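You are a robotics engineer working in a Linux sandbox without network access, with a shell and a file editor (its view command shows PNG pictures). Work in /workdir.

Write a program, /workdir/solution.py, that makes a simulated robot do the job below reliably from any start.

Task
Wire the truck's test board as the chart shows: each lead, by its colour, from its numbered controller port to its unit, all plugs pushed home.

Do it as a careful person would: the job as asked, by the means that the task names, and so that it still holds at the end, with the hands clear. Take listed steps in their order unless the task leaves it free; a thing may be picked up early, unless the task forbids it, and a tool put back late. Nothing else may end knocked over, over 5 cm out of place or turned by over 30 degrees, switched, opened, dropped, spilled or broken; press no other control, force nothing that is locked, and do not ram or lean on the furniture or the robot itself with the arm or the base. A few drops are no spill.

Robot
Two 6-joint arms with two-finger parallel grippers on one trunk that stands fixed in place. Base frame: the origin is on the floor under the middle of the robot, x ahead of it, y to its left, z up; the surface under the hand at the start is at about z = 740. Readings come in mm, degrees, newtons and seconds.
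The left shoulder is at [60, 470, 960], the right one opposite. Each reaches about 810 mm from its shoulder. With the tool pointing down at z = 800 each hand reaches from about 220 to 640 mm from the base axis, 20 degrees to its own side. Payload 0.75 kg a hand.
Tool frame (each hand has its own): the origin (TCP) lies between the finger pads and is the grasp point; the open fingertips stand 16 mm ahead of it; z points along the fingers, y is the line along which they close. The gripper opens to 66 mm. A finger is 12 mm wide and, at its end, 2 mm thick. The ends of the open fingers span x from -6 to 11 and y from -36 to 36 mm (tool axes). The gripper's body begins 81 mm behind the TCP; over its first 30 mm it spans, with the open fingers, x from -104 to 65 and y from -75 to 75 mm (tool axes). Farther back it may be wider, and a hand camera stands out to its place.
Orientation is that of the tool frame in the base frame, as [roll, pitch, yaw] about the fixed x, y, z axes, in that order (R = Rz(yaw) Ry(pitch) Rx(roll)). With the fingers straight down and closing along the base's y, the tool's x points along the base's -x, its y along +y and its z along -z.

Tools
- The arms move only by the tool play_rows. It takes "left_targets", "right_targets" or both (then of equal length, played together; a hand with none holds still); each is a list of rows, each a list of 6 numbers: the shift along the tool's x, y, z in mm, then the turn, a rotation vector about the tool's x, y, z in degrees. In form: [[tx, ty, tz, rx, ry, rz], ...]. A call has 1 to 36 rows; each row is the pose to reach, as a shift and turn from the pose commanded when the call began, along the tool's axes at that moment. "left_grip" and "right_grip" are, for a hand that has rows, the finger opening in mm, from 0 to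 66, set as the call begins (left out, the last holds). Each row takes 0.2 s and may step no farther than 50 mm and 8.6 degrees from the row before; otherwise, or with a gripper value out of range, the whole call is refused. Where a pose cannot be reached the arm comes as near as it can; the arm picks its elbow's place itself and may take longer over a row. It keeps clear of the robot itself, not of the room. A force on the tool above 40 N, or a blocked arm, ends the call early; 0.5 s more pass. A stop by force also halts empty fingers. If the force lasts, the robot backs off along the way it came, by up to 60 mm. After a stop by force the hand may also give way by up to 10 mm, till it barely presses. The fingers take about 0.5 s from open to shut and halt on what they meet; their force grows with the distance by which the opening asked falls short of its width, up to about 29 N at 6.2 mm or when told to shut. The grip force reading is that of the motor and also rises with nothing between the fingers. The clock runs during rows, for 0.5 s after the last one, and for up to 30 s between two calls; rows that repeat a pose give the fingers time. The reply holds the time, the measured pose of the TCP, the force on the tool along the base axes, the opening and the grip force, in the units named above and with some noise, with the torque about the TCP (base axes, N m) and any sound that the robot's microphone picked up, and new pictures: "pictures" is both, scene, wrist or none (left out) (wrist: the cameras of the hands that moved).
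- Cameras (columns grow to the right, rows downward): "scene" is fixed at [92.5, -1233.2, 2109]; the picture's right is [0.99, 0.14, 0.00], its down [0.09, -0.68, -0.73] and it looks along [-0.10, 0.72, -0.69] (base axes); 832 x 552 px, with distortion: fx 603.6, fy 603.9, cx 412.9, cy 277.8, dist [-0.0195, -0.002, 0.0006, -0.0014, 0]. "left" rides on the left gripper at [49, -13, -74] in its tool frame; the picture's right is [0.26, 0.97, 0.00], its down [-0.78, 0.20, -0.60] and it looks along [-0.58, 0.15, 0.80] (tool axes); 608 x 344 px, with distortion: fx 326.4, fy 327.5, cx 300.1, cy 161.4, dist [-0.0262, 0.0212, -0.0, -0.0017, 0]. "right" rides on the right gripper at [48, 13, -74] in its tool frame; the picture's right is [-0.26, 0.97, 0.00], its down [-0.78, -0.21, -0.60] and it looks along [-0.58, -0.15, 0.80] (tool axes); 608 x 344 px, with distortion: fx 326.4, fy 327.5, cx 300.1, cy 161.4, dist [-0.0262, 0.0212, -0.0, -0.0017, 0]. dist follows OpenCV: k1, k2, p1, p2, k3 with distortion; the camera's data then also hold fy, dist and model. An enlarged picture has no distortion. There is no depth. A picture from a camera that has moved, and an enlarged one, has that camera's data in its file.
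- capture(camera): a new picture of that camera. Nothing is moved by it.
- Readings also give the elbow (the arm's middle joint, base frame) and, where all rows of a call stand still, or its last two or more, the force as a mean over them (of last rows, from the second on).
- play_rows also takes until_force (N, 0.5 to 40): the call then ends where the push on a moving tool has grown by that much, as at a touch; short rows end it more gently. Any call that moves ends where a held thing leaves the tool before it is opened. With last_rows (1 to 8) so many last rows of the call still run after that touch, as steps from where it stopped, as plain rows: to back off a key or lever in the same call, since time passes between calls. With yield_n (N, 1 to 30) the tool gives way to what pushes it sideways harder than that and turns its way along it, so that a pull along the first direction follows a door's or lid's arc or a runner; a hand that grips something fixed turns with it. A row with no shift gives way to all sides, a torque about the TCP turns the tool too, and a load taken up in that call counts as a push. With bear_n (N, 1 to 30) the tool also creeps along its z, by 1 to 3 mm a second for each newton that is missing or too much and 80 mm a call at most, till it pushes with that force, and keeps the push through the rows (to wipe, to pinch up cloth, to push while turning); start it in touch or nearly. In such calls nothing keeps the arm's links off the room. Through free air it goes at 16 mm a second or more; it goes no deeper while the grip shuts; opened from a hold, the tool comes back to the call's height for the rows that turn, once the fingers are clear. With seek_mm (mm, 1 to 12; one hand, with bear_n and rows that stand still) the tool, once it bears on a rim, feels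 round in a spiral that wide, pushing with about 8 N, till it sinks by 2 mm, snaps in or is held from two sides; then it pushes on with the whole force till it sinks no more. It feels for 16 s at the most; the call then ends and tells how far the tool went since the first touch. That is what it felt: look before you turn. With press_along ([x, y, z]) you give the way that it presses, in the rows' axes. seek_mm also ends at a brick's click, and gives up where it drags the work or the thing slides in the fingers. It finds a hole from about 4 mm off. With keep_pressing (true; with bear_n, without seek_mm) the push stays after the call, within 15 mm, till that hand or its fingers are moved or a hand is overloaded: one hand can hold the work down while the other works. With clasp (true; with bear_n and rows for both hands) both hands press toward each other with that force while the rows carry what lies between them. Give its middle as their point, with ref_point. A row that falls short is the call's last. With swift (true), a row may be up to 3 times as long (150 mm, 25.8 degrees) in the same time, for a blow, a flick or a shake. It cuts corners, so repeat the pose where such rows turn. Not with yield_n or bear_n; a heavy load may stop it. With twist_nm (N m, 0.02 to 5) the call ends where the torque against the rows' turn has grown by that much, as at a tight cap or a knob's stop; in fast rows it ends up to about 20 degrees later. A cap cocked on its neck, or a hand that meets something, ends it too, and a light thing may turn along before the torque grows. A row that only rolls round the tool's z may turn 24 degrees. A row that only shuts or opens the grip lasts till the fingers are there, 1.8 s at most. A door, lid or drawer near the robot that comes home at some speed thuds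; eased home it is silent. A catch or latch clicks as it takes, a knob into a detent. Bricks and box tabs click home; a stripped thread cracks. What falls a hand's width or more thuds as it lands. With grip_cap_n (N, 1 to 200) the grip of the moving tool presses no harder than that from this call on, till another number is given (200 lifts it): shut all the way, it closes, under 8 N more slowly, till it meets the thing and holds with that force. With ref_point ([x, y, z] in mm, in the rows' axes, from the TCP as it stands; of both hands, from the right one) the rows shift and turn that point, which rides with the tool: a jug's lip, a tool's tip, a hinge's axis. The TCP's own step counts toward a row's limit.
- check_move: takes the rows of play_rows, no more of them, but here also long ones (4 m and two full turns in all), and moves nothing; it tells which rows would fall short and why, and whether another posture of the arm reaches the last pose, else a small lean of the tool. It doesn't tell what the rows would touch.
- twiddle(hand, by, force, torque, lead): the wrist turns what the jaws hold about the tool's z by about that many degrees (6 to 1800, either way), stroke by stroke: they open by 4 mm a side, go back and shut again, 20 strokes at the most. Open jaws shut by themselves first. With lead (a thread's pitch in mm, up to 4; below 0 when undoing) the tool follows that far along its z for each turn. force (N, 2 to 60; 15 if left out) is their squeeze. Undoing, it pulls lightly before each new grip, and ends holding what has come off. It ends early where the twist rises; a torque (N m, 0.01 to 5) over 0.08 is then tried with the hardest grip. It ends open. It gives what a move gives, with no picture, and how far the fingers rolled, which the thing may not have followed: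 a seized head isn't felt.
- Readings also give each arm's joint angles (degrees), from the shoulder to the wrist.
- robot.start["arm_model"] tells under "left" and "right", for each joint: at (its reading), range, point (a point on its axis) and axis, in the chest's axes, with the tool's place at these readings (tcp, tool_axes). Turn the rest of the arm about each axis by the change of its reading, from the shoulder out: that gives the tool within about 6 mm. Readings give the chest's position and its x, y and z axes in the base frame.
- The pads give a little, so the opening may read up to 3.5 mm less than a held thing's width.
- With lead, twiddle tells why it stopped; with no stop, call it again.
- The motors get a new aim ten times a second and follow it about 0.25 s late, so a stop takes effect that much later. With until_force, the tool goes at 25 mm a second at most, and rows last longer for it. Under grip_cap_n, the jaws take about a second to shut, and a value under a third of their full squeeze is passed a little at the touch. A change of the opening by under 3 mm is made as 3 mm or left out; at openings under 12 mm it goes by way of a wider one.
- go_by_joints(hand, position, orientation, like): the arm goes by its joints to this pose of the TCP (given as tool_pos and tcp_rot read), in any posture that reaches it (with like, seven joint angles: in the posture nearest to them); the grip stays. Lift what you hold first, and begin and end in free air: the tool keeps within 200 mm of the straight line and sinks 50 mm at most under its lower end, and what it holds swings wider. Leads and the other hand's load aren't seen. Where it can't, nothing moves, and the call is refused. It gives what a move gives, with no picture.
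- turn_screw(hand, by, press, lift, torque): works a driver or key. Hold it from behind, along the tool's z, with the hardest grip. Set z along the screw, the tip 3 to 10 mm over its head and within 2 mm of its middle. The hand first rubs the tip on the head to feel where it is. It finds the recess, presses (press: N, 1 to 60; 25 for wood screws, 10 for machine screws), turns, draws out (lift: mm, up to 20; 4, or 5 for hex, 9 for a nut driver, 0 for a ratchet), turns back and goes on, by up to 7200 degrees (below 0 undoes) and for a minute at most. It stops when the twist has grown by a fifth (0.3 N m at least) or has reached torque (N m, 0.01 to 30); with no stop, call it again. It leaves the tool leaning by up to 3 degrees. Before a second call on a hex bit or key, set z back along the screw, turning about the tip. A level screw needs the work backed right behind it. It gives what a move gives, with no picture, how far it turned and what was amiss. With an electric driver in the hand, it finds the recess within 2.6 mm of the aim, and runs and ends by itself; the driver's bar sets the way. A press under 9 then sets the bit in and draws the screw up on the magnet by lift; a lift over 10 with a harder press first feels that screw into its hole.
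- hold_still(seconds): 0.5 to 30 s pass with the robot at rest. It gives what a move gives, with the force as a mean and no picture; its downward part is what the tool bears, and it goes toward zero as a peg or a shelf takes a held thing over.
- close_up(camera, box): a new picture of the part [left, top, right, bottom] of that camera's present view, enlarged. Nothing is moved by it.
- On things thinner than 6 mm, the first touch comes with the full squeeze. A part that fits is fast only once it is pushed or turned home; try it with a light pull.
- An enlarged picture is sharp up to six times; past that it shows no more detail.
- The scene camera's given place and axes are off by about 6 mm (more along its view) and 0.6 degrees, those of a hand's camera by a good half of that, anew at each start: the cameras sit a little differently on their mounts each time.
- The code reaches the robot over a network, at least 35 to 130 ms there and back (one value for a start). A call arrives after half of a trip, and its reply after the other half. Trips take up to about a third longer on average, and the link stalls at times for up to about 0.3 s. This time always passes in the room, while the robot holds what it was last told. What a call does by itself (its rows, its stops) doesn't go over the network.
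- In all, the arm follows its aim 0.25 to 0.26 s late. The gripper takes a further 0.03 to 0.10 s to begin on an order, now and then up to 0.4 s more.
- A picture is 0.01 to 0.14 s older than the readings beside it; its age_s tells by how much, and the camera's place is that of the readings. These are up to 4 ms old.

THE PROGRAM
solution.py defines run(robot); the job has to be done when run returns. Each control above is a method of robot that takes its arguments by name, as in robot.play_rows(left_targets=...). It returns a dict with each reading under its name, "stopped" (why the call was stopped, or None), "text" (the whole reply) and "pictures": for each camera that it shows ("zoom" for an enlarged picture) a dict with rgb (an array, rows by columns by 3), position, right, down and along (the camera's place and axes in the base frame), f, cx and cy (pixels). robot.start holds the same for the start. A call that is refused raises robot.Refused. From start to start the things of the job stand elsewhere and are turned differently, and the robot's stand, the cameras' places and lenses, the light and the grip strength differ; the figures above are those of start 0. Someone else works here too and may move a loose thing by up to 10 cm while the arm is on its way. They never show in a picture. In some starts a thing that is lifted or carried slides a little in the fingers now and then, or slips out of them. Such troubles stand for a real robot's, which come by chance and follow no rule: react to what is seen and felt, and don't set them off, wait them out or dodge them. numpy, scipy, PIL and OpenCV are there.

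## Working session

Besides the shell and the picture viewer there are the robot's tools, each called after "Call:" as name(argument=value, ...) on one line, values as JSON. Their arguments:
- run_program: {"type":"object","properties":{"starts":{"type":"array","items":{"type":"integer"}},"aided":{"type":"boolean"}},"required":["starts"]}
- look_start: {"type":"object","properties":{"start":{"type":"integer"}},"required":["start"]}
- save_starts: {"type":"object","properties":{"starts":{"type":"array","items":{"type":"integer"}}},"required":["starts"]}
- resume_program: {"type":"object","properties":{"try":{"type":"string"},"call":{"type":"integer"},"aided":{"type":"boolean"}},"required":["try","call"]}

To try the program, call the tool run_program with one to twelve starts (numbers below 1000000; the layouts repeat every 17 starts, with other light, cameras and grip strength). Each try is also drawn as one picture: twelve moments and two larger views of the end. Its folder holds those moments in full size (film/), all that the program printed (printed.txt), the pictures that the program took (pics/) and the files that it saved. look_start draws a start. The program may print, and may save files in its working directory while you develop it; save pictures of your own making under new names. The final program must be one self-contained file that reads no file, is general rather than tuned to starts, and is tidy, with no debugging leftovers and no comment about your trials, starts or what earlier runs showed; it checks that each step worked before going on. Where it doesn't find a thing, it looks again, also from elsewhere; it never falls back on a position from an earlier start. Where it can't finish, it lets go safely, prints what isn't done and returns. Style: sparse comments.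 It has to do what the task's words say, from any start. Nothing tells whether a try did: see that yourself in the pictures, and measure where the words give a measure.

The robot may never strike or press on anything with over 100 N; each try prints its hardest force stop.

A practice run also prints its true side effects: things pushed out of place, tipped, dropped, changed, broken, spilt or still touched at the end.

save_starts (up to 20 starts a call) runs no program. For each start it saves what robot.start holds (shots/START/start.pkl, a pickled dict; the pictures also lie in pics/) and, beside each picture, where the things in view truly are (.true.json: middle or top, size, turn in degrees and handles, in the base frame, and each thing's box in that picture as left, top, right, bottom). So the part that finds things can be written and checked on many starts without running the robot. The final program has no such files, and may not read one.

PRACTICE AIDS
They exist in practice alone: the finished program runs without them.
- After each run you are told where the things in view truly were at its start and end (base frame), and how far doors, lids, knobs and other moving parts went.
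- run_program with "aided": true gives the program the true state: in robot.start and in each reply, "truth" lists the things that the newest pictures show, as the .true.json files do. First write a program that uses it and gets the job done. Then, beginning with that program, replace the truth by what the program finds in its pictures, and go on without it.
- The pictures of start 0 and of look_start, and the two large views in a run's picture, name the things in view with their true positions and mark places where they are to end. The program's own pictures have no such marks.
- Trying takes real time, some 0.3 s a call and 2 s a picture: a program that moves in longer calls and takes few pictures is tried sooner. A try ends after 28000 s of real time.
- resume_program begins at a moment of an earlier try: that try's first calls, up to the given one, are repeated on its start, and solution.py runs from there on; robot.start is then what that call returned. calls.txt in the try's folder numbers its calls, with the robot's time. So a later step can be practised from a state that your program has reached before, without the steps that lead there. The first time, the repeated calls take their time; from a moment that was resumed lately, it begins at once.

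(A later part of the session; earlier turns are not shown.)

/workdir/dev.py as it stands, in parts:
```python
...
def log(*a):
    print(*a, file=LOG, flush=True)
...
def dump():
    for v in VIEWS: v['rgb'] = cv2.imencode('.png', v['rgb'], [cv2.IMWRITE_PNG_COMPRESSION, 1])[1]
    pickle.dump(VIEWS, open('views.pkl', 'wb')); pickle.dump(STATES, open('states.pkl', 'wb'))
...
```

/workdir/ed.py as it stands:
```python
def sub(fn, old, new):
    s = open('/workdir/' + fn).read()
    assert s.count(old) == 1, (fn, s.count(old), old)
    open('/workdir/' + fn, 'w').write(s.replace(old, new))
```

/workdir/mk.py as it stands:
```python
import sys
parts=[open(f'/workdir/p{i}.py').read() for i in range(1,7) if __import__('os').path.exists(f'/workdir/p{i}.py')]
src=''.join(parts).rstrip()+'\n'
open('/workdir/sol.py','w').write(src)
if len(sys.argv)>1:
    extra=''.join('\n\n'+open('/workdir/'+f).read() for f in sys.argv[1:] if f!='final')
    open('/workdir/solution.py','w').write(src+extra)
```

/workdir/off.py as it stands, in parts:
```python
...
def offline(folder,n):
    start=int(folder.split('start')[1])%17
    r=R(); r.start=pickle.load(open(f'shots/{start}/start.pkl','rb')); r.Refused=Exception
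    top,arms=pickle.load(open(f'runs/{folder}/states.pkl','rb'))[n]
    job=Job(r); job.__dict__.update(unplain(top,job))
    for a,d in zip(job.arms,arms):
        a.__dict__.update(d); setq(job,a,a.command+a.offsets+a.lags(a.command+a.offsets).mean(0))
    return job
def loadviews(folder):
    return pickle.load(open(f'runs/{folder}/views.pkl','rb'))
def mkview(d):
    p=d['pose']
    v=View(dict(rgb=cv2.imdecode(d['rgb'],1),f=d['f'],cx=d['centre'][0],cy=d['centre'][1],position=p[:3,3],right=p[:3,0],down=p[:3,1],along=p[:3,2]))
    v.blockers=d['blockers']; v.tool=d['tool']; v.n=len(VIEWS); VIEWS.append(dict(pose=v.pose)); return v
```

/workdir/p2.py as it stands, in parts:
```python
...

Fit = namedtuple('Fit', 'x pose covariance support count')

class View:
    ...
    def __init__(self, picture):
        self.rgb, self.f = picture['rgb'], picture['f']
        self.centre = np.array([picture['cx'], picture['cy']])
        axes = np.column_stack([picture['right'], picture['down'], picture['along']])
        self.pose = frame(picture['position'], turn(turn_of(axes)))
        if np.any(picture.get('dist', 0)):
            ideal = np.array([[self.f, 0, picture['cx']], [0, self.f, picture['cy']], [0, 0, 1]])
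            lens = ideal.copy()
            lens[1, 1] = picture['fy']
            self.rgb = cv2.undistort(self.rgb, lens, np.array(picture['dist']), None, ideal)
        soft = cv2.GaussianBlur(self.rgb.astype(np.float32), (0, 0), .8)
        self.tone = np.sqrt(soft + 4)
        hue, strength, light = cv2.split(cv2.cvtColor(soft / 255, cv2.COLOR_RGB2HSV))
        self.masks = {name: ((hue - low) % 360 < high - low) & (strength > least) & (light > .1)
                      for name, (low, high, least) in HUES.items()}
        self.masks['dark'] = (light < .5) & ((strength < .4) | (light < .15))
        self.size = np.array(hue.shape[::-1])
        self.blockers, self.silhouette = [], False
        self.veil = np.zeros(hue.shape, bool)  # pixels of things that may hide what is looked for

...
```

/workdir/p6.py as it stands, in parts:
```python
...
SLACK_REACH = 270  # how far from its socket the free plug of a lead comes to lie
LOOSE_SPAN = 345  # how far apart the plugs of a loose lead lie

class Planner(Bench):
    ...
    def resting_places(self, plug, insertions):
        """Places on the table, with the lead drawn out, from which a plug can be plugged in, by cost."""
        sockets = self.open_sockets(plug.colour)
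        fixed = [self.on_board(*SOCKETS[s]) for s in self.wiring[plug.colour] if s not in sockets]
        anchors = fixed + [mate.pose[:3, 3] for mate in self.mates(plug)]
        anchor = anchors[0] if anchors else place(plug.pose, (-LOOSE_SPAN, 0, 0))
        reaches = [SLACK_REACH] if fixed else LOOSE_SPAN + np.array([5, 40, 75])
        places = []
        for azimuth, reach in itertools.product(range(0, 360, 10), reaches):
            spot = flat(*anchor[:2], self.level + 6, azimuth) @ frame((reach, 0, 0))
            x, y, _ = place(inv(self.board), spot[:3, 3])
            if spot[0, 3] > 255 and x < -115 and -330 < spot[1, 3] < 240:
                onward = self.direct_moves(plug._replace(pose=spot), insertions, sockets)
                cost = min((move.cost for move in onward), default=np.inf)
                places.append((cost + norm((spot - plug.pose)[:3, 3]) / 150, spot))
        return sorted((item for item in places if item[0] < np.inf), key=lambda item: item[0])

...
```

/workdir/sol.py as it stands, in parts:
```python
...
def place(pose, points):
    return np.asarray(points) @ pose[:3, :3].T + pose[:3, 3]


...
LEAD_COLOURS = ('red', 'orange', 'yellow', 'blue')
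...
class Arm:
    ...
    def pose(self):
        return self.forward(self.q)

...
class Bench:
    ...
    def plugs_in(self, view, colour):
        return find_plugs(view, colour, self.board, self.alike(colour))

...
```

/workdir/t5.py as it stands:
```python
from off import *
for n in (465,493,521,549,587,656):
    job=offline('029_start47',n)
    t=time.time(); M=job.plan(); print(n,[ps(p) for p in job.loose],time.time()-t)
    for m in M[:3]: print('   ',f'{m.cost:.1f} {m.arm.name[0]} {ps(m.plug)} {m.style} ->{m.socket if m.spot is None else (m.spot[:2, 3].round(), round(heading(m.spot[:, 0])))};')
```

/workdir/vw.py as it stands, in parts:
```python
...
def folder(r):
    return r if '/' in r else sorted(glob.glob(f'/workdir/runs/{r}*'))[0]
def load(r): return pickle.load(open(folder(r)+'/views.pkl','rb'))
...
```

```bash
cd /workdir && python - <<'E'
from ed import sub
sub('p6.py','''        anchor = anchors[0] if anchors else place(plug.pose, (-LOOSE_SPAN, 0, 0))
''','''        behind = np.maximum(place(plug.pose, (-LOOSE_SPAN, 0, 0)), (TABLE_FRONT, -np.inf, 0))
        anchor = (anchors + [behind])[0]
''')
sub('p6.py','''            if spot[0, 3] > 255 and''','''            if spot[0, 3] > TABLE_FRONT and''')
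sub('p6.py','''LOOSE_SPAN = 345  #''','''TABLE_FRONT = 255  # nothing is laid down nearer to the robot's stand
LOOSE_SPAN = 345  #''')
E
python mk.py; python t5.py | grep -v "^\[" | tail -4
grep -n "find_plugs" runs/029_start47/log.txt | grep orange | sed -n 1,40p | cut -c1-150
```

```text
656 ['orange(282,155,743 -53 s0.73)'] 0.41770267486572266
    35.5 l orange(282,155,743 -53 s0.73) (14, 25, 0) ->(array([328.,  19.]), -80);
    35.5 l orange(282,155,743 -53 s0.73) (14, 25, 0) ->(array([322.,  53.]), -80);
    35.7 l orange(282,155,743 -53 s0.73) (14, 25, 0) ->(array([316.,  88.]), -80);
55:[63 v29] find_plugs orange(262,-40,744 -86 s0.51)
60:[63 v29] find_plugs orange(262,-41,744 -87 s0.78)
62:[63 v29] find_plugs orange(262,-41,743 -87 s0.79)
70:[73 v34] find_plugs orange(260,-37,744 -85 s0.58)
76:[73 v34] find_plugs orange(261,-39,744 -85 s0.82)
94:[90 v39] find_plugs orange(262,-36,744 -84 s0.68)
228:[213 v69] find_plugs orange(262,-41,744 -86 s0.78) orange(262,-41,743 -86 s0.78)
230:[213 v69] find_plugs orange(262,-40,744 -86 s0.78) orange(262,-40,743 -88 s0.79)
233:[216 v70] find_plugs orange(230,304,744 95 s0.52)
237:[223 v74] find_plugs orange(260,-37,744 -85 s0.60)
241:[223 v74] find_plugs orange(261,-39,744 -85 s0.82)
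332:[307 v92] find_plugs orange(260,-38,744 -84 s0.59)
382:[353 v103] find_plugs orange(261,-37,744 -85 s0.54)
385:[353 v103] find_plugs orange(261,-39,744 -85 s0.82)
391:[363 v108] find_plugs orange(262,-40,744 -86 s0.77)
392:[363 v108] find_plugs orange(262,-40,744 -86 s0.78) orange(262,-40,743 -86 s0.78)
394:[366 v109] find_plugs orange(230,304,744 94 s0.51)
445:[412 v117] find_plugs orange(260,-37,744 -85 s0.60)
495:[455 v125] find_plugs orange(261,-37,744 -84 s0.63)
499:[465 v128] find_plugs orange(230,304,744 94 s0.51)
503:[470 v129] find_plugs orange(262,-39,743 -84 s0.79)
506:[472 v130] find_plugs orange(262,-38,742 -84 s0.82)
520:[483 v131] find_plugs orange(277,33,744 -60 s0.52)
523:[490 v133] find_plugs orange(278,30,744 -62 s0.51)
525:[493 v134] find_plugs orange(234,343,744 57 s0.56)
529:[498 v135] find_plugs orange(278,31,743 -60 s0.80)
532:[500 v136] find_plugs orange(278,31,743 -60 s0.82)
546:[511 v137] find_plugs orange(279,69,744 -57 s0.51)
549:[518 v139] find_plugs orange(281,66,744 -59 s0.53)
551:[521 v140] find_plugs orange(235,373,744 53 s0.54)
555:[526 v141] find_plugs orange(280,68,742 -57 s0.77)
558:[528 v142] find_plugs orange(280,68,742 -57 s0.78)
572:[539 v143] find_plugs orange(284,100,744 -58 s0.53)
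575:[546 v145] find_plugs orange(285,98,744 -58 s0.54)
577:[549 v146] find_plugs orange(235,402,744 51 s0.51)
585:[556 v148] find_plugs orange(285,98,744 -57 s0.54)
587:[559 v149] find_plugs orange(235,402,744 52 s0.55)
591:[564 v150] find_plugs orange(284,99,743 -56 s0.77)
594:[566 v151] find_plugs orange(284,100,742 -57 s0.78)
608:[577 v152] find_plugs orange(283,127,744 -58 s0.52)
```

```bash
cd /workdir && python - <<'E'
from ed import sub
sub('p2.py','''        self.masks = {name: ((hue - low) % 360 < high - low) & (strength > least) & (light > .1)
''','''        ridge = cv2.morphologyEx(strength, cv2.MORPH_TOPHAT, np.ones((17, 17)))
        strength = strength + RIDGE * np.minimum(ridge, .35)  # blur pales what is thin
        self.masks = {name: ((hue - low) % 360 < high - low) & (strength > least) & (light > .1)
''')
sub('p2.py','''Fit = namedtuple(''','''RIDGE = 0
Fit = namedtuple(''')
E
python mk.py
cat > t7.py <<'E'
from off import *
import glob,re,json,multiprocessing as mp
def one(folder):
    global RIDGE
    G=globals(); G['log']=lambda *a:None
    L=open(f'runs/{folder}/log.txt').read().split('\n')
    V=loadviews(folder); out=[]
    first=[l for l in L if ' survey ' in l][0]; n,last=map(int,re.match(r'\[(\d+) v(\d+)',first).groups())
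    a=int(re.match(r'\[(\d+) v(\d+)',[l for l in L if ' read_chart ' in l][-1]).group(2))+1
    job=offline(folder,n); T=[]
    for f in glob.glob(f"shots/{int(folder.split('start')[1])%17}/pics/*.true.json"):
        t=json.load(open(f)); t=t if isinstance(t,list) else t['things']; T+=[(x['name'].split()[0],np.array(x['centre'])) for x in t if x['name'].endswith('plug')]
    for k in range(a,last+1):
        for r in (0,.3,.6):
            G['RIDGE']=r; v=mkview(V[k])
            for c in LEAD_COLOURS:
                for p in job.plugs_in(v,c):
                    d=min([norm((p.pose[:3,3]-x)[:2]) for cc,x in T if cc==c],default=999)
                    out.append((folder,k,r,c,V[k]['f']>400,d<22,p.score,p.pose[:3,3].round().tolist()))
    return out
F=[f.split('/')[1] for f in sorted(glob.glob('runs/02[79]_*'))]
with mp.Pool(4) as P: R=sum(P.map(one,F),[])
pickle.dump(R,open('t7.pkl','wb'))
for c in LEAD_COLOURS:
  for r in (0,.3,.6):
    for z in (False,True):
        s=[x[6] for x in R if x[2]==r and x[3]==c and x[4]==z and x[5]]; f=[x for x in R if x[2]==r and x[3]==c and x[4]==z and not x[5]]
        print(c,r,'zoom' if z else 'wide',len(s),np.percentile(s,[5,25,50]).round(2),'other',len(f))
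E
nproc; time python t7.py
```

```text
2
[0 v0] find_plugs red(363,-9,743 -92 s0.85)
[0 v0] find_plugs red(380,20,745 -93 s0.78)
[0 v0] find_plugs red(407,209,744 107 s0.82) red(390,-114,744 -122 s0.85)
[0 v0] find_plugs red(406,-122,744 -94 s0.65)
[0 v0] find_plugs orange(261,-40,743 -85 s0.79)
[0 v0] find_plugs orange(373,190,745 85 s0.63) orange(346,-153,745 -91 s0.53)
[0 v0] find_plugs yellow(288,-114,743 -85 s0.85)
[0 v0] find_plugs yellow(274,-166,745 -89 s0.83)
[0 v0] find_plugs yellow(290,-36,745 -88 s0.65)
[0 v0] find_plugs blue(403,99,744 75 s0.85)
[0 v0] find_plugs orange(342,137,744 88 s0.76) orange(336,-204,744 -90 s0.54) orange(241,-248,745 -90 s0.58)
[0 v0] find_plugs blue(369,-83,745 -88 s0.76)
[0 v1] find_plugs red(406,-122,744 -94 s0.65)
[0 v0] find_plugs yellow(305,116,744 89 s0.87) yellow(302,-225,745 -90 s0.82)
[0 v1] find_plugs red(380,20,745 -93 s0.78)
[0 v0] find_plugs blue(325,192,743 95 s0.87) blue(363,-151,743 -83 s0.82) blue(363,-151,743 -83 s0.82)
[0 v1] find_plugs orange(373,190,745 85 s0.63) orange(346,-153,745 -91 s0.53)
[0 v1] find_plugs yellow(274,-166,745 -89 s0.83)
[0 v1] find_plugs red(363,-9,743 -92 s0.85)
[0 v1] find_plugs blue(403,99,744 75 s0.85)
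[0 v0] find_plugs blue(383,115,744 76 s0.80) blue(409,-220,745 100 s0.58)
[0 v2] find_plugs red(406,-122,744 -94 s0.65)
[0 v1] find_plugs yellow(290,-36,745 -88 s0.65)
[0 v1] find_plugs orange(261,-40,743 -85 s0.79)
[0 v2] find_plugs orange(373,190,745 85 s0.63) orange(346,-153,745 -91 s0.53)
[0 v1] find_plugs blue(369,-83,745 -88 s0.76)
[0 v1] find_plugs red(407,209,744 107 s0.82) red(390,-114,744 -122 s0.85)
[0 v2] find_plugs yellow(274,-166,745 -89 s0.83)
[0 v1] find_plugs yellow(288,-114,743 -85 s0.85)
[0 v2] find_plugs blue(403,99,744 75 s0.85)
[0 v2] find_plugs red(380,20,745 -93 s0.78)
[0 v3] find_plugs red(441,220,744 85 s0.91)
[0 v3] find_plugs orange(373,190,744 86 s0.88)
[0 v1] find_plugs orange(342,137,744 88 s0.76) orange(336,-204,744 -90 s0.54) orange(241,-248,745 -90 s0.58)
[0 v3] find_plugs blue(404,99,744 76 s0.92)
[0 v1] find_plugs blue(325,192,743 95 s0.87) blue(363,-151,743 -83 s0.82) blue(363,-151,743 -83 s0.82)
[0 v4] find_plugs red(441,220,744 85 s0.91)
[0 v2] find_plugs yellow(290,-36,745 -88 s0.65)
[0 v4] find_plugs orange(373,190,744 86 s0.88)
[0 v2] find_plugs red(363,-9,743 -92 s0.85)
[0 v1] find_plugs yellow(305,116,744 89 s0.87) yellow(302,-225,745 -90 s0.82)
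[0 v4] find_plugs blue(404,99,744 76 s0.92)
[0 v2] find_plugs blue(369,-83,745 -88 s0.76)
[0 v5] find_plugs red(441,220,744 85 s0.91)
[0 v5] find_plugs orange(373,190,744 86 s0.88)
[0 v2] find_plugs orange(261,-40,743 -85 s0.79)
[0 v5] find_plugs blue(404,99,744 76 s0.92)
[0 v1] find_plugs blue(383,115,744 76 s0.80) blue(409,-220,745 100 s0.58)
[0 v6] find_plugs blue(404,99,744 76 s0.89)
[0 v2] find_plugs yellow(288,-114,743 -85 s0.85)
[0 v7] find_plugs blue(404,99,744 76 s0.89)
[0 v8] find_plugs blue(404,99,744 76 s0.89)
[0 v2] find_plugs red(407,209,744 107 s0.82) red(390,-114,744 -122 s0.85)
[0 v9] find_plugs red(407,-123,744 -96 s0.87)
[0 v2] find_plugs blue(325,192,743 95 s0.87) blue(363,-151,743 -83 s0.82) blue(363,-151,743 -83 s0.82)
[0 v6] find_plugs red(381,19,745 -92 s0.87)
[0 v6] find_plugs orange(321,39,745 -96 s0.79)
[0 v2] find_plugs orange(342,137,744 88 s0.76) orange(336,-204,744 -90 s0.54) orange(241,-248,745 -90 s0.58)
[0 v3] find_plugs blue(325,192,742 96 s0.93)
[0 v10] find_plugs red(407,-123,744 -96 s0.87)
[0 v4] find_plugs blue(325,192,742 96 s0.93)
[0 v5] find_plugs blue(325,192,742 96 s0.93)
[0 v2] find_plugs yellow(305,116,744 89 s0.87) yellow(302,-225,745 -90 s0.82)
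[0 v6] find_plugs red(364,-10,743 -93 s0.90)
[0 v6] find_plugs orange(261,-40,743 -85 s0.87)
[0 v7] find_plugs red(381,19,745 -92 s0.87)
[0 v7] find_plugs red(364,-10,743 -93 s0.90)
[0 v2] find_plugs blue(383,115,744 76 s0.80) blue(409,-220,745 100 s0.58)
[0 v7] find_plugs orange(261,-40,743 -85 s0.87)
[0 v8] find_plugs red(364,-10,743 -93 s0.90)
[0 v7] find_plugs orange(321,39,745 -96 s0.79)
[0 v8] find_plugs orange(261,-40,743 -85 s0.87)
[0 v9] find_plugs red(364,-10,743 -92 s0.91)
[0 v3] find_plugs red(408,208,744 108 s0.91)
[0 v11] find_plugs red(407,-123,744 -96 s0.87)
[0 v9] find_plugs orange(261,-40,743 -85 s0.89)
[0 v3] find_plugs orange(342,137,744 89 s0.88)
[0 v9] find_plugs yellow(288,-114,743 -85 s0.91)
[0 v8] find_plugs red(381,19,745 -92 s0.87)
[0 v3] find_plugs yellow(306,117,745 89 s0.89)
[0 v8] find_plugs orange(321,39,745 -96 s0.79)
[0 v3] find_plugs blue(382,115,744 80 s0.89)
[0 v10] find_plugs red(364,-10,743 -92 s0.91)
[0 v12] find_plugs red(440,219,745 84 s0.86)
[0 v10] find_plugs orange(261,-40,743 -85 s0.89)
[0 v4] find_plugs red(408,208,744 108 s0.91)
[0 v12] find_plugs orange(371,190,744 87 s0.54)
[0 v9] find_plugs red(381,19,745 -92 s0.87)
[0 v10] find_plugs yellow(288,-114,743 -85 s0.91)
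[0 v4] find_plugs orange(342,137,744 89 s0.88)
[0 v12] find_plugs yellow(268,179,745 91 s0.66)
[0 v12] find_plugs blue(402,99,745 75 s0.87)
[0 v4] find_plugs yellow(306,117,745 89 s0.89)
[0 v13] find_plugs red(440,219,745 84 s0.86)
[0 v4] find_plugs blue(382,115,744 80 s0.89)
[0 v9] find_plugs yellow(291,-35,745 -89 s0.86) yellow(291,-36,745 -89 s0.86)
[0 v11] find_plugs red(364,-10,743 -92 s0.91)
[0 v13] find_plugs orange(371,190,744 87 s0.54)
[0 v9] find_plugs blue(370,-83,745 -88 s0.87)
[0 v11] find_plugs orange(261,-40,743 -85 s0.89)
[0 v5] find_plugs red(408,208,744 108 s0.91)
[0 v13] find_plugs yellow(268,179,745 91 s0.66)
[0 v11] find_plugs yellow(288,-114,743 -85 s0.91)
[0 v13] find_plugs blue(402,99,745 75 s0.87)
[0 v5] find_plugs orange(342,137,744 89 s0.88)
[0 v10] find_plugs red(381,19,745 -92 s0.87)
[0 v14] find_plugs red(440,219,745 84 s0.86)
[0 v5] find_plugs yellow(306,117,745 89 s0.89)
[0 v12] find_plugs red(378,335,743 88 s0.87)
[0 v12] find_plugs orange(228,306,743 95 s0.82)
[0 v14] find_plugs orange(371,190,744 87 s0.54)
[0 v12] find_plugs yellow(257,233,743 95 s0.91)
[0 v12] find_plugs blue(324,193,743 97 s0.83)
[0 v5] find_plugs blue(382,115,744 80 s0.89)
[0 v13] find_plugs red(378,335,743 88 s0.87)
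[0 v14] find_plugs yellow(268,179,745 91 s0.66)
[0 v13] find_plugs orange(228,306,743 95 s0.82)
[0 v10] find_plugs yellow(291,-35,745 -89 s0.86) yellow(291,-36,745 -89 s0.86)
[0 v13] find_plugs yellow(257,233,743 95 s0.91)
[0 v13] find_plugs blue(324,193,743 97 s0.83)
[0 v14] find_plugs blue(402,99,745 75 s0.87)
[0 v14] find_plugs red(378,335,743 88 s0.87)
[0 v14] find_plugs orange(228,306,743 95 s0.82)
[0 v10] find_plugs blue(370,-83,745 -88 s0.87)
[0 v14] find_plugs yellow(257,233,743 95 s0.91)
[0 v14] find_plugs blue(324,193,743 97 s0.83)
[0 v15] find_plugs red(363,-7,743 -92 s0.80)
[0 v6] find_plugs blue(382,115,744 80 s0.88)
[0 v15] find_plugs orange(260,-37,743 -84 s0.74)
[0 v11] find_plugs red(381,19,745 -92 s0.87)
[0 v15] find_plugs yellow(287,-111,743 -85 s0.88) yellow(258,232,743 94 s0.78)
[0 v15] find_plugs red(405,-122,744 -95 s0.83) red(440,218,744 83 s0.73)
[0 v15] find_plugs orange(345,-152,745 -90 s0.69) orange(372,189,745 -95 s0.54)
[0 v15] find_plugs yellow(273,-165,745 -90 s0.88) yellow(269,180,745 91 s0.86)
[0 v15] find_plugs blue(363,-150,743 -81 s0.79) blue(324,192,743 96 s0.62) blue(324,192,743 96 s0.63)
[0 v11] find_plugs yellow(291,-35,745 -89 s0.86) yellow(291,-36,745 -89 s0.86)
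[0 v7] find_plugs blue(382,115,744 80 s0.88)
[0 v15] find_plugs blue(403,99,744 74 s0.78)
[0 v11] find_plugs blue(370,-83,745 -88 s0.87)
[0 v12] find_plugs red(395,362,745 87 s0.84)
[0 v16] find_plugs red(363,-7,743 -92 s0.80)
[0 v12] find_plugs yellow(279,308,745 93 s0.85)
[0 v16] find_plugs orange(260,-37,743 -84 s0.74)
[0 v12] find_plugs blue(358,259,745 92 s0.80)
[0 v13] find_plugs red(395,362,745 87 s0.84)
[0 v16] find_plugs red(405,-122,744 -95 s0.83) red(440,218,744 83 s0.73)
[0 v8] find_plugs blue(382,115,744 80 s0.88)
[0 v13] find_plugs yellow(279,308,745 93 s0.85)
[0 v13] find_plugs blue(358,259,745 92 s0.80)
[0 v16] find_plugs yellow(287,-111,743 -85 s0.88) yellow(258,232,743 94 s0.78)
[0 v14] find_plugs red(395,362,745 87 s0.84)
[0 v16] find_plugs orange(345,-152,745 -90 s0.69) orange(372,189,745 -95 s0.54)
[0 v14] find_plugs yellow(279,308,745 93 s0.85)
[0 v9] find_plugs red(390,-115,744 -127 s0.91)
[0 v14] find_plugs blue(358,259,745 92 s0.80)
[0 v15] find_plugs red(381,19,745 -93 s0.74)
[0 v16] find_plugs yellow(273,-165,745 -90 s0.88) yellow(269,180,745 91 s0.86)
[0 v15] find_plugs yellow(291,-35,745 -87 s0.63)
[0 v15] find_plugs blue(370,-84,745 -87 s0.77)
[0 v16] find_plugs blue(363,-150,743 -81 s0.79) blue(324,192,743 96 s0.62) blue(324,192,743 96 s0.63)
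[0 v16] find_plugs red(381,19,745 -93 s0.74)
[0 v16] find_plugs blue(403,99,744 74 s0.78)
[0 v10] find_plugs red(390,-115,744 -127 s0.91)
[0 v16] find_plugs yellow(291,-35,745 -87 s0.63)
[0 v16] find_plugs blue(370,-84,745 -87 s0.77)
[0 v17] find_plugs red(363,-7,743 -92 s0.80)
[0 v17] find_plugs red(381,19,745 -93 s0.74)
[0 v17] find_plugs yellow(291,-35,745 -87 s0.63)
[0 v17] find_plugs orange(260,-37,743 -84 s0.74)
[0 v17] find_plugs blue(370,-84,745 -87 s0.77)
[0 v11] find_plugs red(390,-115,744 -127 s0.91)
[0 v17] find_plugs red(405,-122,744 -95 s0.83) red(440,218,744 83 s0.73)
[0 v17] find_plugs yellow(287,-111,743 -85 s0.88) yellow(258,232,743 94 s0.78)
[0 v17] find_plugs orange(345,-152,745 -90 s0.69) orange(372,189,745 -95 s0.54)
[0 v12] find_plugs red(409,206,744 107 s0.87)
[0 v21] find_plugs yellow(291,-36,745 -88 s0.82)
[0 v21] find_plugs blue(370,-84,745 -88 s0.87)
[0 v12] find_plugs orange(342,136,744 89 s0.67)
[0 v17] find_plugs yellow(273,-165,745 -90 s0.88) yellow(269,180,745 91 s0.86)
[0 v12] find_plugs yellow(305,115,744 90 s0.91)
[0 v17] find_plugs blue(363,-150,743 -81 s0.79) blue(324,192,743 96 s0.62) blue(324,192,743 96 s0.63)
[0 v17] find_plugs blue(403,99,744 74 s0.78)
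[0 v22] find_plugs yellow(291,-36,745 -88 s0.82)
[0 v12] find_plugs blue(383,113,744 79 s0.83)
[0 v22] find_plugs blue(370,-84,745 -88 s0.87)
[0 v18] find_plugs yellow(287,-112,743 -85 s0.88)
[0 v13] find_plugs red(409,206,744 107 s0.87)
[0 v23] find_plugs yellow(291,-36,745 -88 s0.82)
[0 v18] find_plugs red(405,-121,744 -96 s0.90)
[0 v23] find_plugs blue(370,-84,745 -88 s0.87)
[0 v13] find_plugs orange(342,136,744 89 s0.67)
[0 v18] find_plugs blue(362,-150,743 -83 s0.90)
[0 v24] find_plugs red(381,19,745 -92 s0.82)
[0 v18] find_plugs orange(345,-151,744 -91 s0.89)
[0 v24] find_plugs orange(321,40,745 -96 s0.73)
[0 v13] find_plugs yellow(305,115,744 90 s0.91)
[0 v25] find_plugs red(381,19,745 -92 s0.82)
[0 v18] find_plugs yellow(273,-164,745 -89 s0.93)
[0 v19] find_plugs yellow(287,-112,743 -85 s0.88)
[0 v13] find_plugs blue(383,113,744 79 s0.83)
[0 v25] find_plugs orange(321,40,745 -96 s0.73)
[0 v26] find_plugs red(381,19,745 -92 s0.82)
[0 v19] find_plugs blue(362,-150,743 -83 s0.90)
[0 v14] find_plugs red(409,206,744 107 s0.87)
[0 v26] find_plugs orange(321,40,745 -96 s0.73)
[0 v19] find_plugs red(405,-121,744 -96 s0.90)
[0 v14] find_plugs orange(342,136,744 89 s0.67)
[0 v27] find_plugs blue(369,-82,745 -88 s0.83)
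[0 v20] find_plugs yellow(287,-112,743 -85 s0.88)
[0 v19] find_plugs orange(345,-151,744 -91 s0.89)
[0 v14] find_plugs yellow(305,115,744 90 s0.91)
[0 v28] find_plugs blue(369,-82,745 -88 s0.83)
[0 v14] find_plugs blue(383,113,744 79 s0.83)
[0 v19] find_plugs yellow(273,-164,745 -89 s0.93)
[0 v20] find_plugs blue(362,-150,743 -83 s0.90)
[0 v20] find_plugs red(405,-121,744 -96 s0.90)
[0 v21] find_plugs red(363,-9,743 -93 s0.84)
[0 v29] find_plugs blue(369,-82,745 -88 s0.83)
[0 v15] find_plugs red(390,-113,744 -127 s0.82) red(408,205,744 105 s0.82)
[0 v20] find_plugs orange(345,-151,744 -91 s0.89)
[0 v21] find_plugs orange(260,-38,743 -84 s0.84)
[0 v30] find_plugs red(394,363,745 88 s0.84)
[0 v15] find_plugs orange(342,135,744 88 s0.67)
[0 v20] find_plugs yellow(273,-164,745 -89 s0.93)
[0 v15] find_plugs yellow(305,116,745 89 s0.82)
[0 v30] find_plugs orange(358,382,745 83 s0.57)
[0 v21] find_plugs red(405,-122,744 -96 s0.89)
[0 v22] find_plugs red(363,-9,743 -93 s0.84)
[0 v15] find_plugs blue(382,113,744 80 s0.82)
[0 v31] find_plugs red(394,363,745 88 s0.84)
[0 v22] find_plugs orange(260,-38,743 -84 s0.84)
[0 v22] find_plugs red(405,-122,744 -96 s0.89)
[0 v16] find_plugs red(390,-113,744 -127 s0.82) red(408,205,744 105 s0.82)
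[0 v31] find_plugs orange(358,382,745 83 s0.57)
[0 v23] find_plugs red(405,-122,744 -96 s0.89)
[0 v16] find_plugs orange(342,135,744 88 s0.67)
[0 v23] find_plugs red(363,-9,743 -93 s0.84)
[0 v32] find_plugs red(394,363,745 88 s0.84)
[0 v16] find_plugs yellow(305,116,745 89 s0.82)
[0 v23] find_plugs orange(260,-38,743 -84 s0.84)
[0 v32] find_plugs orange(358,382,745 83 s0.57)
[0 v16] find_plugs blue(382,113,744 80 s0.82)
[0 v24] find_plugs blue(403,100,745 75 s0.91)
[0 v33] find_plugs red(381,20,745 -89 s0.80)
[0 v24] find_plugs red(363,-9,743 -93 s0.85)
[0 v33] find_plugs orange(321,39,745 -95 s0.59)
[0 v17] find_plugs red(390,-113,744 -127 s0.82) red(408,205,744 105 s0.82)
[0 v33] find_plugs blue(357,259,745 93 s0.81)
[0 v17] find_plugs orange(342,135,744 88 s0.67)
[0 v25] find_plugs blue(403,100,745 75 s0.91)
[0 v17] find_plugs yellow(305,116,745 89 s0.82)
[0 v25] find_plugs red(363,-9,743 -93 s0.85)
[0 v34] find_plugs red(381,20,745 -89 s0.80)
[0 v34] find_plugs orange(321,39,745 -95 s0.59)
[0 v17] find_plugs blue(382,113,744 80 s0.82)
[0 v26] find_plugs blue(403,100,745 75 s0.91)
[0 v34] find_plugs blue(357,259,745 93 s0.81)
[0 v26] find_plugs red(363,-9,743 -93 s0.85)
[0 v18] find_plugs red(390,-113,744 -127 s0.86)
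[0 v27] find_plugs red(406,-122,745 -97 s0.84)
[0 v35] find_plugs red(381,20,745 -89 s0.80)
[0 v27] find_plugs yellow(273,-165,744 -89 s0.86)
[0 v35] find_plugs orange(321,39,745 -95 s0.59)
[0 v27] find_plugs blue(332,-235,745 -112 s0.87)
[0 v35] find_plugs blue(357,259,745 93 s0.81)
[0 v19] find_plugs red(390,-113,744 -127 s0.86)
[0 v28] find_plugs red(406,-122,745 -97 s0.84)
[0 v27] find_plugs red(336,156,744 90 s0.82) red(323,-186,744 -91 s0.76)
[0 v27] find_plugs orange(306,-118,744 -79 s0.60)
[0 v28] find_plugs yellow(273,-165,744 -89 s0.86)
[0 v27] find_plugs yellow(264,33,744 98 s0.88)
[0 v28] find_plugs blue(332,-235,745 -112 s0.87)
[0 v36] find_plugs orange(653,-519,745 179 s0.50)
[0 v20] find_plugs red(390,-113,744 -127 s0.86)
[0 v29] find_plugs red(406,-122,745 -97 s0.84)
[0 v27] find_plugs blue(329,93,744 99 s0.86)
[0 v29] find_plugs yellow(273,-165,744 -89 s0.86)
[0 v28] find_plugs red(336,156,744 90 s0.82) red(323,-186,744 -91 s0.76)
[0 v29] find_plugs blue(332,-235,745 -112 s0.87)
[0 v28] find_plugs orange(306,-118,744 -79 s0.60)
[0 v21] find_plugs red(389,-113,744 -127 s0.87)
[0 v28] find_plugs yellow(264,33,744 98 s0.88)
[0 v37] find_plugs orange(653,-519,745 179 s0.50)
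[0 v28] find_plugs blue(329,93,744 99 s0.86)
[0 v22] find_plugs red(389,-113,744 -127 s0.87)
[0 v30] find_plugs red(371,197,744 95 s0.87) red(400,-144,744 -84 s0.77)
[0 v30] find_plugs orange(325,-84,744 -86 s0.55)
[0 v29] find_plugs red(336,156,744 90 s0.82) red(323,-186,744 -91 s0.76)
< truncated lines 290-1463 >
...86 s0.75)
[0 v141] find_plugs yellow(273,136,745 91 s0.81)
[0 v173] find_plugs yellow(287,-112,744 -84 s0.83) yellow(258,231,744 94 s0.84)
[0 v141] find_plugs blue(464,85,745 74 s0.76)
[0 v160] find_plugs red(441,-43,744 -92 s0.82)
[0 v142] find_plugs red(437,276,745 86 s0.86)
[0 v142] find_plugs orange(453,155,745 86 s0.75)
[0 v142] find_plugs yellow(273,136,745 91 s0.81)
[0 v173] find_plugs blue(363,-150,744 -81 s0.84) blue(324,191,744 96 s0.75)
[0 v142] find_plugs blue(464,85,745 74 s0.76)
[0 v143] find_plugs red(437,276,745 86 s0.86)
[0 v160] find_plugs orange(379,173,744 -97 s0.53) orange(379,174,744 84 s0.57)
[0 v143] find_plugs orange(453,155,745 86 s0.75)
[0 v174] find_plugs yellow(287,-112,744 -85 s0.91)
[0 v143] find_plugs yellow(273,136,745 91 s0.81)
[0 v143] find_plugs blue(464,85,745 74 s0.76)
[0 v160] find_plugs yellow(292,147,744 87 s0.81)
[0 v144] find_plugs red(475,-65,745 -79 s0.84)
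[0 v174] find_plugs blue(362,-150,744 -84 s0.92)
[0 v144] find_plugs orange(423,-187,745 -96 s0.75) orange(453,153,745 86 s0.60)
[0 v144] find_plugs yellow(274,135,745 90 s0.83)
[0 v160] find_plugs blue(428,-189,744 -88 s0.74) blue(444,154,744 84 s0.73)
[0 v144] find_plugs blue(464,85,745 73 s0.69)
[0 v175] find_plugs yellow(287,-112,744 -85 s0.91)
[0 v145] find_plugs red(475,-65,745 -79 s0.84)
[0 v161] find_plugs red(441,-43,744 -92 s0.82)
[0 v175] find_plugs blue(362,-150,744 -84 s0.92)
[0 v145] find_plugs orange(423,-187,745 -96 s0.75) orange(453,153,745 86 s0.60)
[0 v145] find_plugs yellow(274,135,745 90 s0.83)
[0 v145] find_plugs blue(464,85,745 73 s0.69)
[0 v176] find_plugs yellow(287,-112,744 -85 s0.91)
[0 v146] find_plugs red(475,-65,745 -79 s0.84)
[0 v161] find_plugs orange(379,173,744 -97 s0.53) orange(379,174,744 84 s0.57)
[0 v146] find_plugs orange(423,-187,745 -96 s0.75) orange(453,153,745 86 s0.60)
[0 v176] find_plugs blue(362,-150,744 -84 s0.92)
[0 v146] find_plugs yellow(274,135,745 90 s0.83)
[0 v146] find_plugs blue(464,85,745 73 s0.69)
[0 v161] find_plugs yellow(292,147,744 87 s0.81)
[0 v147] find_plugs orange(422,-187,745 -97 s0.88)
[0 v177] find_plugs red(363,-10,744 -93 s0.82)
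[0 v148] find_plugs orange(422,-187,745 -97 s0.88)
[0 v177] find_plugs orange(261,-39,744 -85 s0.82)
[0 v161] find_plugs blue(428,-189,744 -88 s0.74) blue(444,154,744 84 s0.73)
[0 v149] find_plugs orange(422,-187,745 -97 s0.88)
[0 v150] find_plugs red(475,-65,744 -82 s0.89)
[0 v162] find_plugs orange(339,-169,744 -97 s0.74)
[0 v151] find_plugs red(475,-65,744 -82 s0.89)
[0 v178] find_plugs red(363,-10,744 -93 s0.82)
[0 v152] find_plugs red(475,-65,744 -82 s0.89)
[0 v178] find_plugs orange(261,-39,744 -85 s0.82)
[0 v162] find_plugs blue(426,-189,744 -90 s0.89)
[0 v153] find_plugs yellow(273,135,745 91 s0.90)
[0 v163] find_plugs orange(339,-169,744 -97 s0.74)
[0 v153] find_plugs blue(464,86,744 75 s0.85)
[0 v179] find_plugs red(363,-10,744 -93 s0.82)
[0 v179] find_plugs orange(261,-39,744 -85 s0.82)
[0 v154] find_plugs yellow(273,135,745 91 s0.90)
[0 v163] find_plugs blue(426,-189,744 -90 s0.89)
[0 v154] find_plugs blue(464,86,744 75 s0.85)
[0 v164] find_plugs orange(339,-169,744 -97 s0.74)
[0 v155] find_plugs yellow(273,135,745 91 s0.90)
[0 v180] find_plugs red(363,-10,744 -93 s0.82)
[0 v155] find_plugs blue(464,86,744 75 s0.85)
[0 v156] find_plugs orange(423,-185,745 -96 s0.53)
[0 v156] find_plugs yellow(279,-208,745 -89 s0.79)
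[0 v164] find_plugs blue(426,-189,744 -90 s0.89)
[0 v156] find_plugs blue(387,-246,745 -96 s0.86)
[0 v157] find_plugs orange(423,-185,745 -96 s0.53)
[0 v157] find_plugs yellow(279,-208,745 -89 s0.79)
[0 v165] find_plugs red(441,-43,744 -94 s0.87)
[0 v181] find_plugs red(363,-10,744 -93 s0.82)
[0 v157] find_plugs blue(387,-246,745 -96 s0.86)
[0 v158] find_plugs orange(423,-185,745 -96 s0.53)
[0 v158] find_plugs yellow(279,-208,745 -89 s0.79)
[0 v158] find_plugs blue(387,-246,745 -96 s0.86)
[0 v166] find_plugs red(441,-43,744 -94 s0.87)
[0 v182] find_plugs red(363,-10,744 -93 s0.82)
[0 v167] find_plugs red(441,-43,744 -94 s0.87)
[0 v168] find_plugs red(441,-44,744 -94 s0.87)
[0 v183] find_plugs yellow(288,-112,744 -86 s0.87)
[0 v183] find_plugs blue(363,-150,744 -84 s0.90)
[0 v168] find_plugs yellow(292,148,744 87 s0.88)
[0 v184] find_plugs yellow(288,-112,744 -86 s0.87)
[0 v169] find_plugs red(441,-44,744 -94 s0.87)
[0 v184] find_plugs blue(363,-150,744 -84 s0.90)
[0 v169] find_plugs yellow(292,148,744 87 s0.88)
[0 v185] find_plugs yellow(288,-112,744 -86 s0.87)
[0 v185] find_plugs blue(363,-150,744 -84 s0.90)
[0 v170] find_plugs red(441,-44,744 -94 s0.87)
[0 v186] find_plugs red(379,335,744 88 s0.66)
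[0 v170] find_plugs yellow(292,148,744 87 s0.88)
[0 v186] find_plugs yellow(257,233,744 97 s0.87)
[0 v186] find_plugs blue(324,194,744 96 s0.90)
[0 v171] find_plugs blue(427,-188,744 -89 s0.80)
[0 v187] find_plugs red(379,335,744 88 s0.66)
[0 v187] find_plugs yellow(257,233,744 97 s0.87)
[0 v172] find_plugs blue(427,-188,744 -89 s0.80)
[0 v187] find_plugs blue(324,194,744 96 s0.90)
[0 v173] find_plugs blue(427,-188,744 -89 s0.80)
[0 v188] find_plugs red(379,335,744 88 s0.66)
[0 v188] find_plugs yellow(257,233,744 97 s0.87)
[0 v174] find_plugs red(406,297,744 92 s0.84)
[0 v188] find_plugs blue(324,194,744 96 s0.90)
[0 v189] find_plugs red(364,-10,743 -91 s0.69)
[0 v189] find_plugs yellow(260,229,744 95 s0.88)
[0 v189] find_plugs blue(326,190,744 95 s0.89)
[0 v174] find_plugs orange(377,171,744 83 s0.57)
[0 v174] find_plugs yellow(290,145,744 88 s0.89)
[0 v190] find_plugs red(364,-10,743 -91 s0.69)
[0 v174] find_plugs blue(442,152,744 83 s0.88)
[0 v190] find_plugs yellow(260,229,744 95 s0.88)
[0 v175] find_plugs red(406,297,744 92 s0.84)
[0 v190] find_plugs blue(326,190,744 95 s0.89)
[0 v191] find_plugs red(364,-10,743 -91 s0.69)
[0 v191] find_plugs yellow(260,229,744 95 s0.88)
[0 v175] find_plugs orange(377,171,744 83 s0.57)
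[0 v191] find_plugs blue(326,190,744 95 s0.89)
[0 v175] find_plugs yellow(290,145,744 88 s0.89)
[0 v175] find_plugs blue(442,152,744 83 s0.88)
[0 v192] find_plugs yellow(288,-112,744 -86 s0.88)
[0 v176] find_plugs red(406,297,744 92 s0.84)
[0 v192] find_plugs blue(363,-150,744 -83 s0.86)
[0 v193] find_plugs yellow(288,-112,744 -86 s0.88)
[0 v193] find_plugs blue(363,-150,744 -83 s0.86)
[0 v176] find_plugs orange(377,171,744 83 s0.57)
[0 v194] find_plugs yellow(288,-112,744 -86 s0.88)
[0 v176] find_plugs yellow(290,145,744 88 s0.89)
[0 v194] find_plugs blue(363,-150,744 -83 s0.86)
[0 v176] find_plugs blue(442,152,744 83 s0.88)
[0 v195] find_plugs red(364,-9,744 -94 s0.74)
[0 v195] find_plugs orange(262,-36,744 -84 s0.68)
[0 v195] find_plugs yellow(289,-111,744 -85 s0.83)
[0 v195] find_plugs blue(363,-150,744 -84 s0.85)
[0 v196] find_plugs red(364,-9,744 -94 s0.74)
[0 v177] find_plugs orange(378,172,744 83 s0.68)
[0 v196] find_plugs orange(262,-36,744 -84 s0.68)
[0 v177] find_plugs yellow(292,144,744 87 s0.77)
[0 v196] find_plugs yellow(289,-111,744 -85 s0.83)
[0 v196] find_plugs blue(363,-150,744 -84 s0.85)
[0 v197] find_plugs red(364,-9,744 -94 s0.74)
[0 v197] find_plugs orange(262,-36,744 -84 s0.68)
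[0 v197] find_plugs yellow(289,-111,744 -85 s0.83)
[0 v197] find_plugs blue(363,-150,744 -84 s0.85)
[0 v178] find_plugs orange(378,172,744 83 s0.68)
[0 v178] find_plugs yellow(292,144,744 87 s0.77)
[0 v198] find_plugs red(365,-9,743 -92 s0.81)
[0 v198] find_plugs blue(364,-149,744 -84 s0.92) blue(326,192,743 96 s0.91)
[0 v179] find_plugs orange(378,172,744 83 s0.68)
[0 v199] find_plugs red(365,-9,743 -92 s0.81)
[0 v179] find_plugs yellow(292,144,744 87 s0.77)
[0 v199] find_plugs blue(364,-149,744 -84 s0.92) blue(326,192,743 96 s0.91)
[0 v200] find_plugs red(365,-9,743 -92 s0.81)
[0 v200] find_plugs blue(364,-149,744 -84 s0.92) blue(326,192,743 96 s0.91)
[0 v180] find_plugs blue(426,-189,744 -90 s0.86)
[0 v201] find_plugs red(364,-8,744 -92 s0.80) red(380,333,744 86 s0.75)
[0 v201] find_plugs blue(326,192,743 95 s0.91)
[0 v202] find_plugs red(364,-8,744 -92 s0.80) red(380,333,744 86 s0.75)
[0 v181] find_plugs blue(426,-189,744 -90 s0.86)
[0 v202] find_plugs blue(326,192,743 95 s0.91)
[0 v203] find_plugs red(364,-8,744 -92 s0.80) red(380,333,744 86 s0.75)
[0 v203] find_plugs blue(326,192,743 95 s0.91)
[0 v182] find_plugs blue(426,-189,744 -90 s0.86)
[0 v183] find_plugs red(442,-43,744 -93 s0.79)
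[0 v207] find_plugs red(363,-10,744 -92 s0.86)
[0 v207] find_plugs yellow(288,-112,744 -85 s0.87)
[0 v207] find_plugs blue(362,-150,744 -83 s0.86)
[0 v208] find_plugs red(363,-10,744 -92 s0.86)
[0 v208] find_plugs yellow(288,-112,744 -85 s0.87)
[0 v183] find_plugs orange(340,-169,744 -97 s0.55)
[0 v208] find_plugs blue(362,-150,744 -83 s0.86)
[0 v183] find_plugs yellow(276,-197,744 -91 s0.51)
[0 v209] find_plugs red(363,-10,744 -92 s0.86)
[0 v209] find_plugs yellow(288,-112,744 -85 s0.87)
[0 v184] find_plugs red(442,-43,744 -93 s0.79)
[0 v209] find_plugs blue(362,-150,744 -83 s0.86)
[0 v210] find_plugs red(364,-8,743 -93 s0.80)
[0 v210] find_plugs blue(363,-150,744 -83 s0.90)
[0 v211] find_plugs red(364,-8,743 -93 s0.80)
[0 v184] find_plugs orange(340,-169,744 -97 s0.55)
[0 v184] find_plugs yellow(276,-197,744 -91 s0.51)
[0 v211] find_plugs blue(363,-150,744 -83 s0.90)
[0 v212] find_plugs red(364,-8,743 -93 s0.80)
[0 v185] find_plugs red(442,-43,744 -93 s0.79)
[0 v212] find_plugs blue(363,-150,744 -83 s0.90)
[0 v185] find_plugs orange(340,-169,744 -97 s0.55)
[0 v185] find_plugs yellow(276,-197,744 -91 s0.51)
[0 v216] find_plugs yellow(260,230,744 94 s0.89)
[0 v216] find_plugs blue(326,192,743 94 s0.92)
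[0 v217] find_plugs yellow(260,230,744 94 s0.89)
[0 v217] find_plugs blue(326,192,743 94 s0.92)
[0 v218] find_plugs yellow(260,230,744 94 s0.89)
[0 v218] find_plugs blue(326,192,743 94 s0.92)
[0 v219] find_plugs red(377,335,744 87 s0.71)
[0 v220] find_plugs red(377,335,744 87 s0.71)
[0 v221] find_plugs red(377,335,744 87 s0.71)
[0 v222] find_plugs yellow(288,-112,744 -85 s0.87)
[0 v222] find_plugs blue(363,-150,744 -82 s0.86)
[0 v223] find_plugs yellow(288,-112,744 -85 s0.87)
[0 v223] find_plugs blue(363,-150,744 -82 s0.86)
[0 v224] find_plugs yellow(288,-112,744 -85 s0.87)
[0 v224] find_plugs blue(363,-150,744 -82 s0.86)
[0 v228] find_plugs red(338,155,745 90 s0.82) red(322,-187,745 -91 s0.73)
[0 v228] find_plugs yellow(264,32,745 96 s0.86)
[0 v228] find_plugs blue(331,91,745 99 s0.82)
[0 v229] find_plugs red(338,155,745 90 s0.82) red(322,-187,745 -91 s0.73)
[0 v229] find_plugs yellow(264,32,745 96 s0.86)
[0 v229] find_plugs blue(331,91,745 99 s0.82)
[0 v230] find_plugs red(338,155,745 90 s0.82) red(322,-187,745 -91 s0.73)
[0 v230] find_plugs yellow(264,32,745 96 s0.86)
[0 v230] find_plugs blue(331,91,745 99 s0.82)
[0 v231] find_plugs red(339,155,744 89 s0.89)
[0 v231] find_plugs blue(331,92,744 99 s0.88)
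[0 v232] find_plugs red(339,155,744 89 s0.89)
[0 v232] find_plugs blue(331,92,744 99 s0.88)
[0 v233] find_plugs red(339,155,744 89 s0.89)
[0 v233] find_plugs blue(331,92,744 99 s0.88)
[0 v234] find_plugs yellow(265,34,745 96 s0.87)
[0 v234] find_plugs blue(331,92,744 98 s0.88)
[0 v235] find_plugs yellow(265,34,745 96 s0.87)
[0 v235] find_plugs blue(331,92,744 98 s0.88)
[0 v236] find_plugs yellow(265,34,745 96 s0.87)
[0 v236] find_plugs blue(331,92,744 98 s0.88)
[0 v237] find_plugs orange(306,-120,745 -80 s0.86)
[0 v238] find_plugs orange(306,-120,745 -80 s0.86)
[0 v239] find_plugs orange(306,-120,745 -80 s0.86)
[0 v240] find_plugs red(338,156,745 90 s0.82)
[0 v240] find_plugs orange(243,219,745 100 s0.64)
[0 v240] find_plugs blue(331,93,744 98 s0.88)
[0 v241] find_plugs red(338,156,745 90 s0.82)
[0 v241] find_plugs orange(243,219,745 100 s0.64)
[0 v241] find_plugs blue(331,93,744 98 s0.88)
[0 v242] find_plugs red(338,156,745 90 s0.82)
[0 v242] find_plugs orange(243,219,745 100 s0.64)
[0 v242] find_plugs blue(331,93,744 98 s0.88)
[0 v243] find_plugs red(324,-188,745 -92 s0.83) red(339,156,745 90 s0.80)
[0 v243] find_plugs orange(307,-119,745 -79 s0.70) orange(244,219,745 -82 s0.56)
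[0 v243] find_plugs yellow(265,35,745 98 s0.84)
[0 v243] find_plugs blue(332,94,745 96 s0.81)
[0 v244] find_plugs red(324,-188,745 -92 s0.83) red(339,156,745 90 s0.80)
[0 v244] find_plugs orange(307,-119,745 -79 s0.70) orange(244,219,745 -82 s0.56)
[0 v244] find_plugs yellow(265,35,745 98 s0.84)
[0 v244] find_plugs blue(332,94,745 96 s0.81)
[0 v245] find_plugs red(324,-188,745 -92 s0.83) red(339,156,745 90 s0.80)
[0 v245] find_plugs orange(307,-119,745 -79 s0.70) orange(244,219,745 -82 s0.56)
[0 v245] find_plugs yellow(265,35,745 98 s0.84)
[0 v245] find_plugs blue(332,94,745 96 s0.81)
[0 v246] find_plugs red(324,-187,744 -92 s0.92)
[0 v246] find_plugs orange(307,-119,745 -79 s0.87)
[0 v247] find_plugs red(324,-187,744 -92 s0.92)
[0 v247] find_plugs orange(307,-119,745 -79 s0.87)
[0 v248] find_plugs red(324,-187,744 -92 s0.92)
[0 v248] find_plugs orange(307,-119,745 -79 s0.87)
[0 v249] find_plugs yellow(265,35,745 97 s0.88)
[0 v250] find_plugs yellow(265,35,745 97 s0.88)
[0 v251] find_plugs yellow(265,35,745 97 s0.88)
[0 v252] find_plugs yellow(265,35,745 97 s0.89) yellow(265,35,745 97 s0.89)
[0 v252] find_plugs blue(331,94,745 99 s0.92)
[0 v253] find_plugs yellow(265,35,745 97 s0.89) yellow(265,35,745 97 s0.89)
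[0 v253] find_plugs blue(331,94,745 99 s0.92)
[0 v254] find_plugs yellow(265,35,745 97 s0.89) yellow(265,35,745 97 s0.89)
[0 v254] find_plugs blue(331,94,745 99 s0.92)
[0 v255] find_plugs red(324,-186,745 -92 s0.81)
[0 v255] find_plugs orange(307,-117,745 -79 s0.58)
[0 v255] find_plugs yellow(306,-306,745 -84 s0.68)
[0 v255] find_plugs blue(365,-247,745 -85 s0.90)
[0 v256] find_plugs red(324,-186,745 -92 s0.81)
[0 v256] find_plugs orange(307,-117,745 -79 s0.58)
[0 v256] find_plugs yellow(306,-306,745 -84 s0.68)
[0 v256] find_plugs blue(365,-247,745 -85 s0.90)
[0 v257] find_plugs red(324,-186,745 -92 s0.81)
[0 v257] find_plugs orange(307,-117,745 -79 s0.58)
[0 v257] find_plugs yellow(306,-306,745 -84 s0.68)
[0 v257] find_plugs blue(365,-247,745 -85 s0.90)
red 0 wide 113 [0.68 0.8  0.83] other 2
red 0 zoom 65 [0.83 0.86 0.89] other 0
red 0.3 wide 113 [0.68 0.8  0.83] other 2
red 0.3 zoom 65 [0.83 0.86 0.89] other 0
red 0.6 wide 113 [0.68 0.8  0.83] other 2
red 0.6 zoom 65 [0.83 0.86 0.89] other 0
orange 0 wide 91 [0.53 0.56 0.65] other 16
orange 0 zoom 43 [0.69 0.82 0.85] other 12
orange 0.3 wide 91 [0.53 0.56 0.65] other 16
orange 0.3 zoom 43 [0.69 0.82 0.85] other 12
orange 0.6 wide 91 [0.53 0.56 0.65] other 16
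orange 0.6 zoom 43 [0.69 0.82 0.85] other 12
yellow 0 wide 86 [0.63 0.78 0.83] other 17
yellow 0 zoom 40 [0.8  0.88 0.89] other 9
yellow 0.3 wide 86 [0.63 0.78 0.83] other 17
yellow 0.3 zoom 40 [0.8  0.88 0.89] other 9
yellow 0.6 wide 86 [0.63 0.78 0.83] other 17
yellow 0.6 zoom 40 [0.8  0.88 0.89] other 9
blue 0 wide 115 [0.65 0.76 0.81] other 12
blue 0 zoom 49 [0.76 0.86 0.88] other 2
blue 0.3 wide 115 [0.65 0.76 0.81] other 12
blue 0.3 zoom 49 [0.76 0.86 0.88] other 2
blue 0.6 wide 115 [0.65 0.76 0.81] other 12
blue 0.6 zoom 49 [0.76 0.86 0.88] other 2
real	1m26.804s
user	2m42.398s
sys	0m1.568s
```

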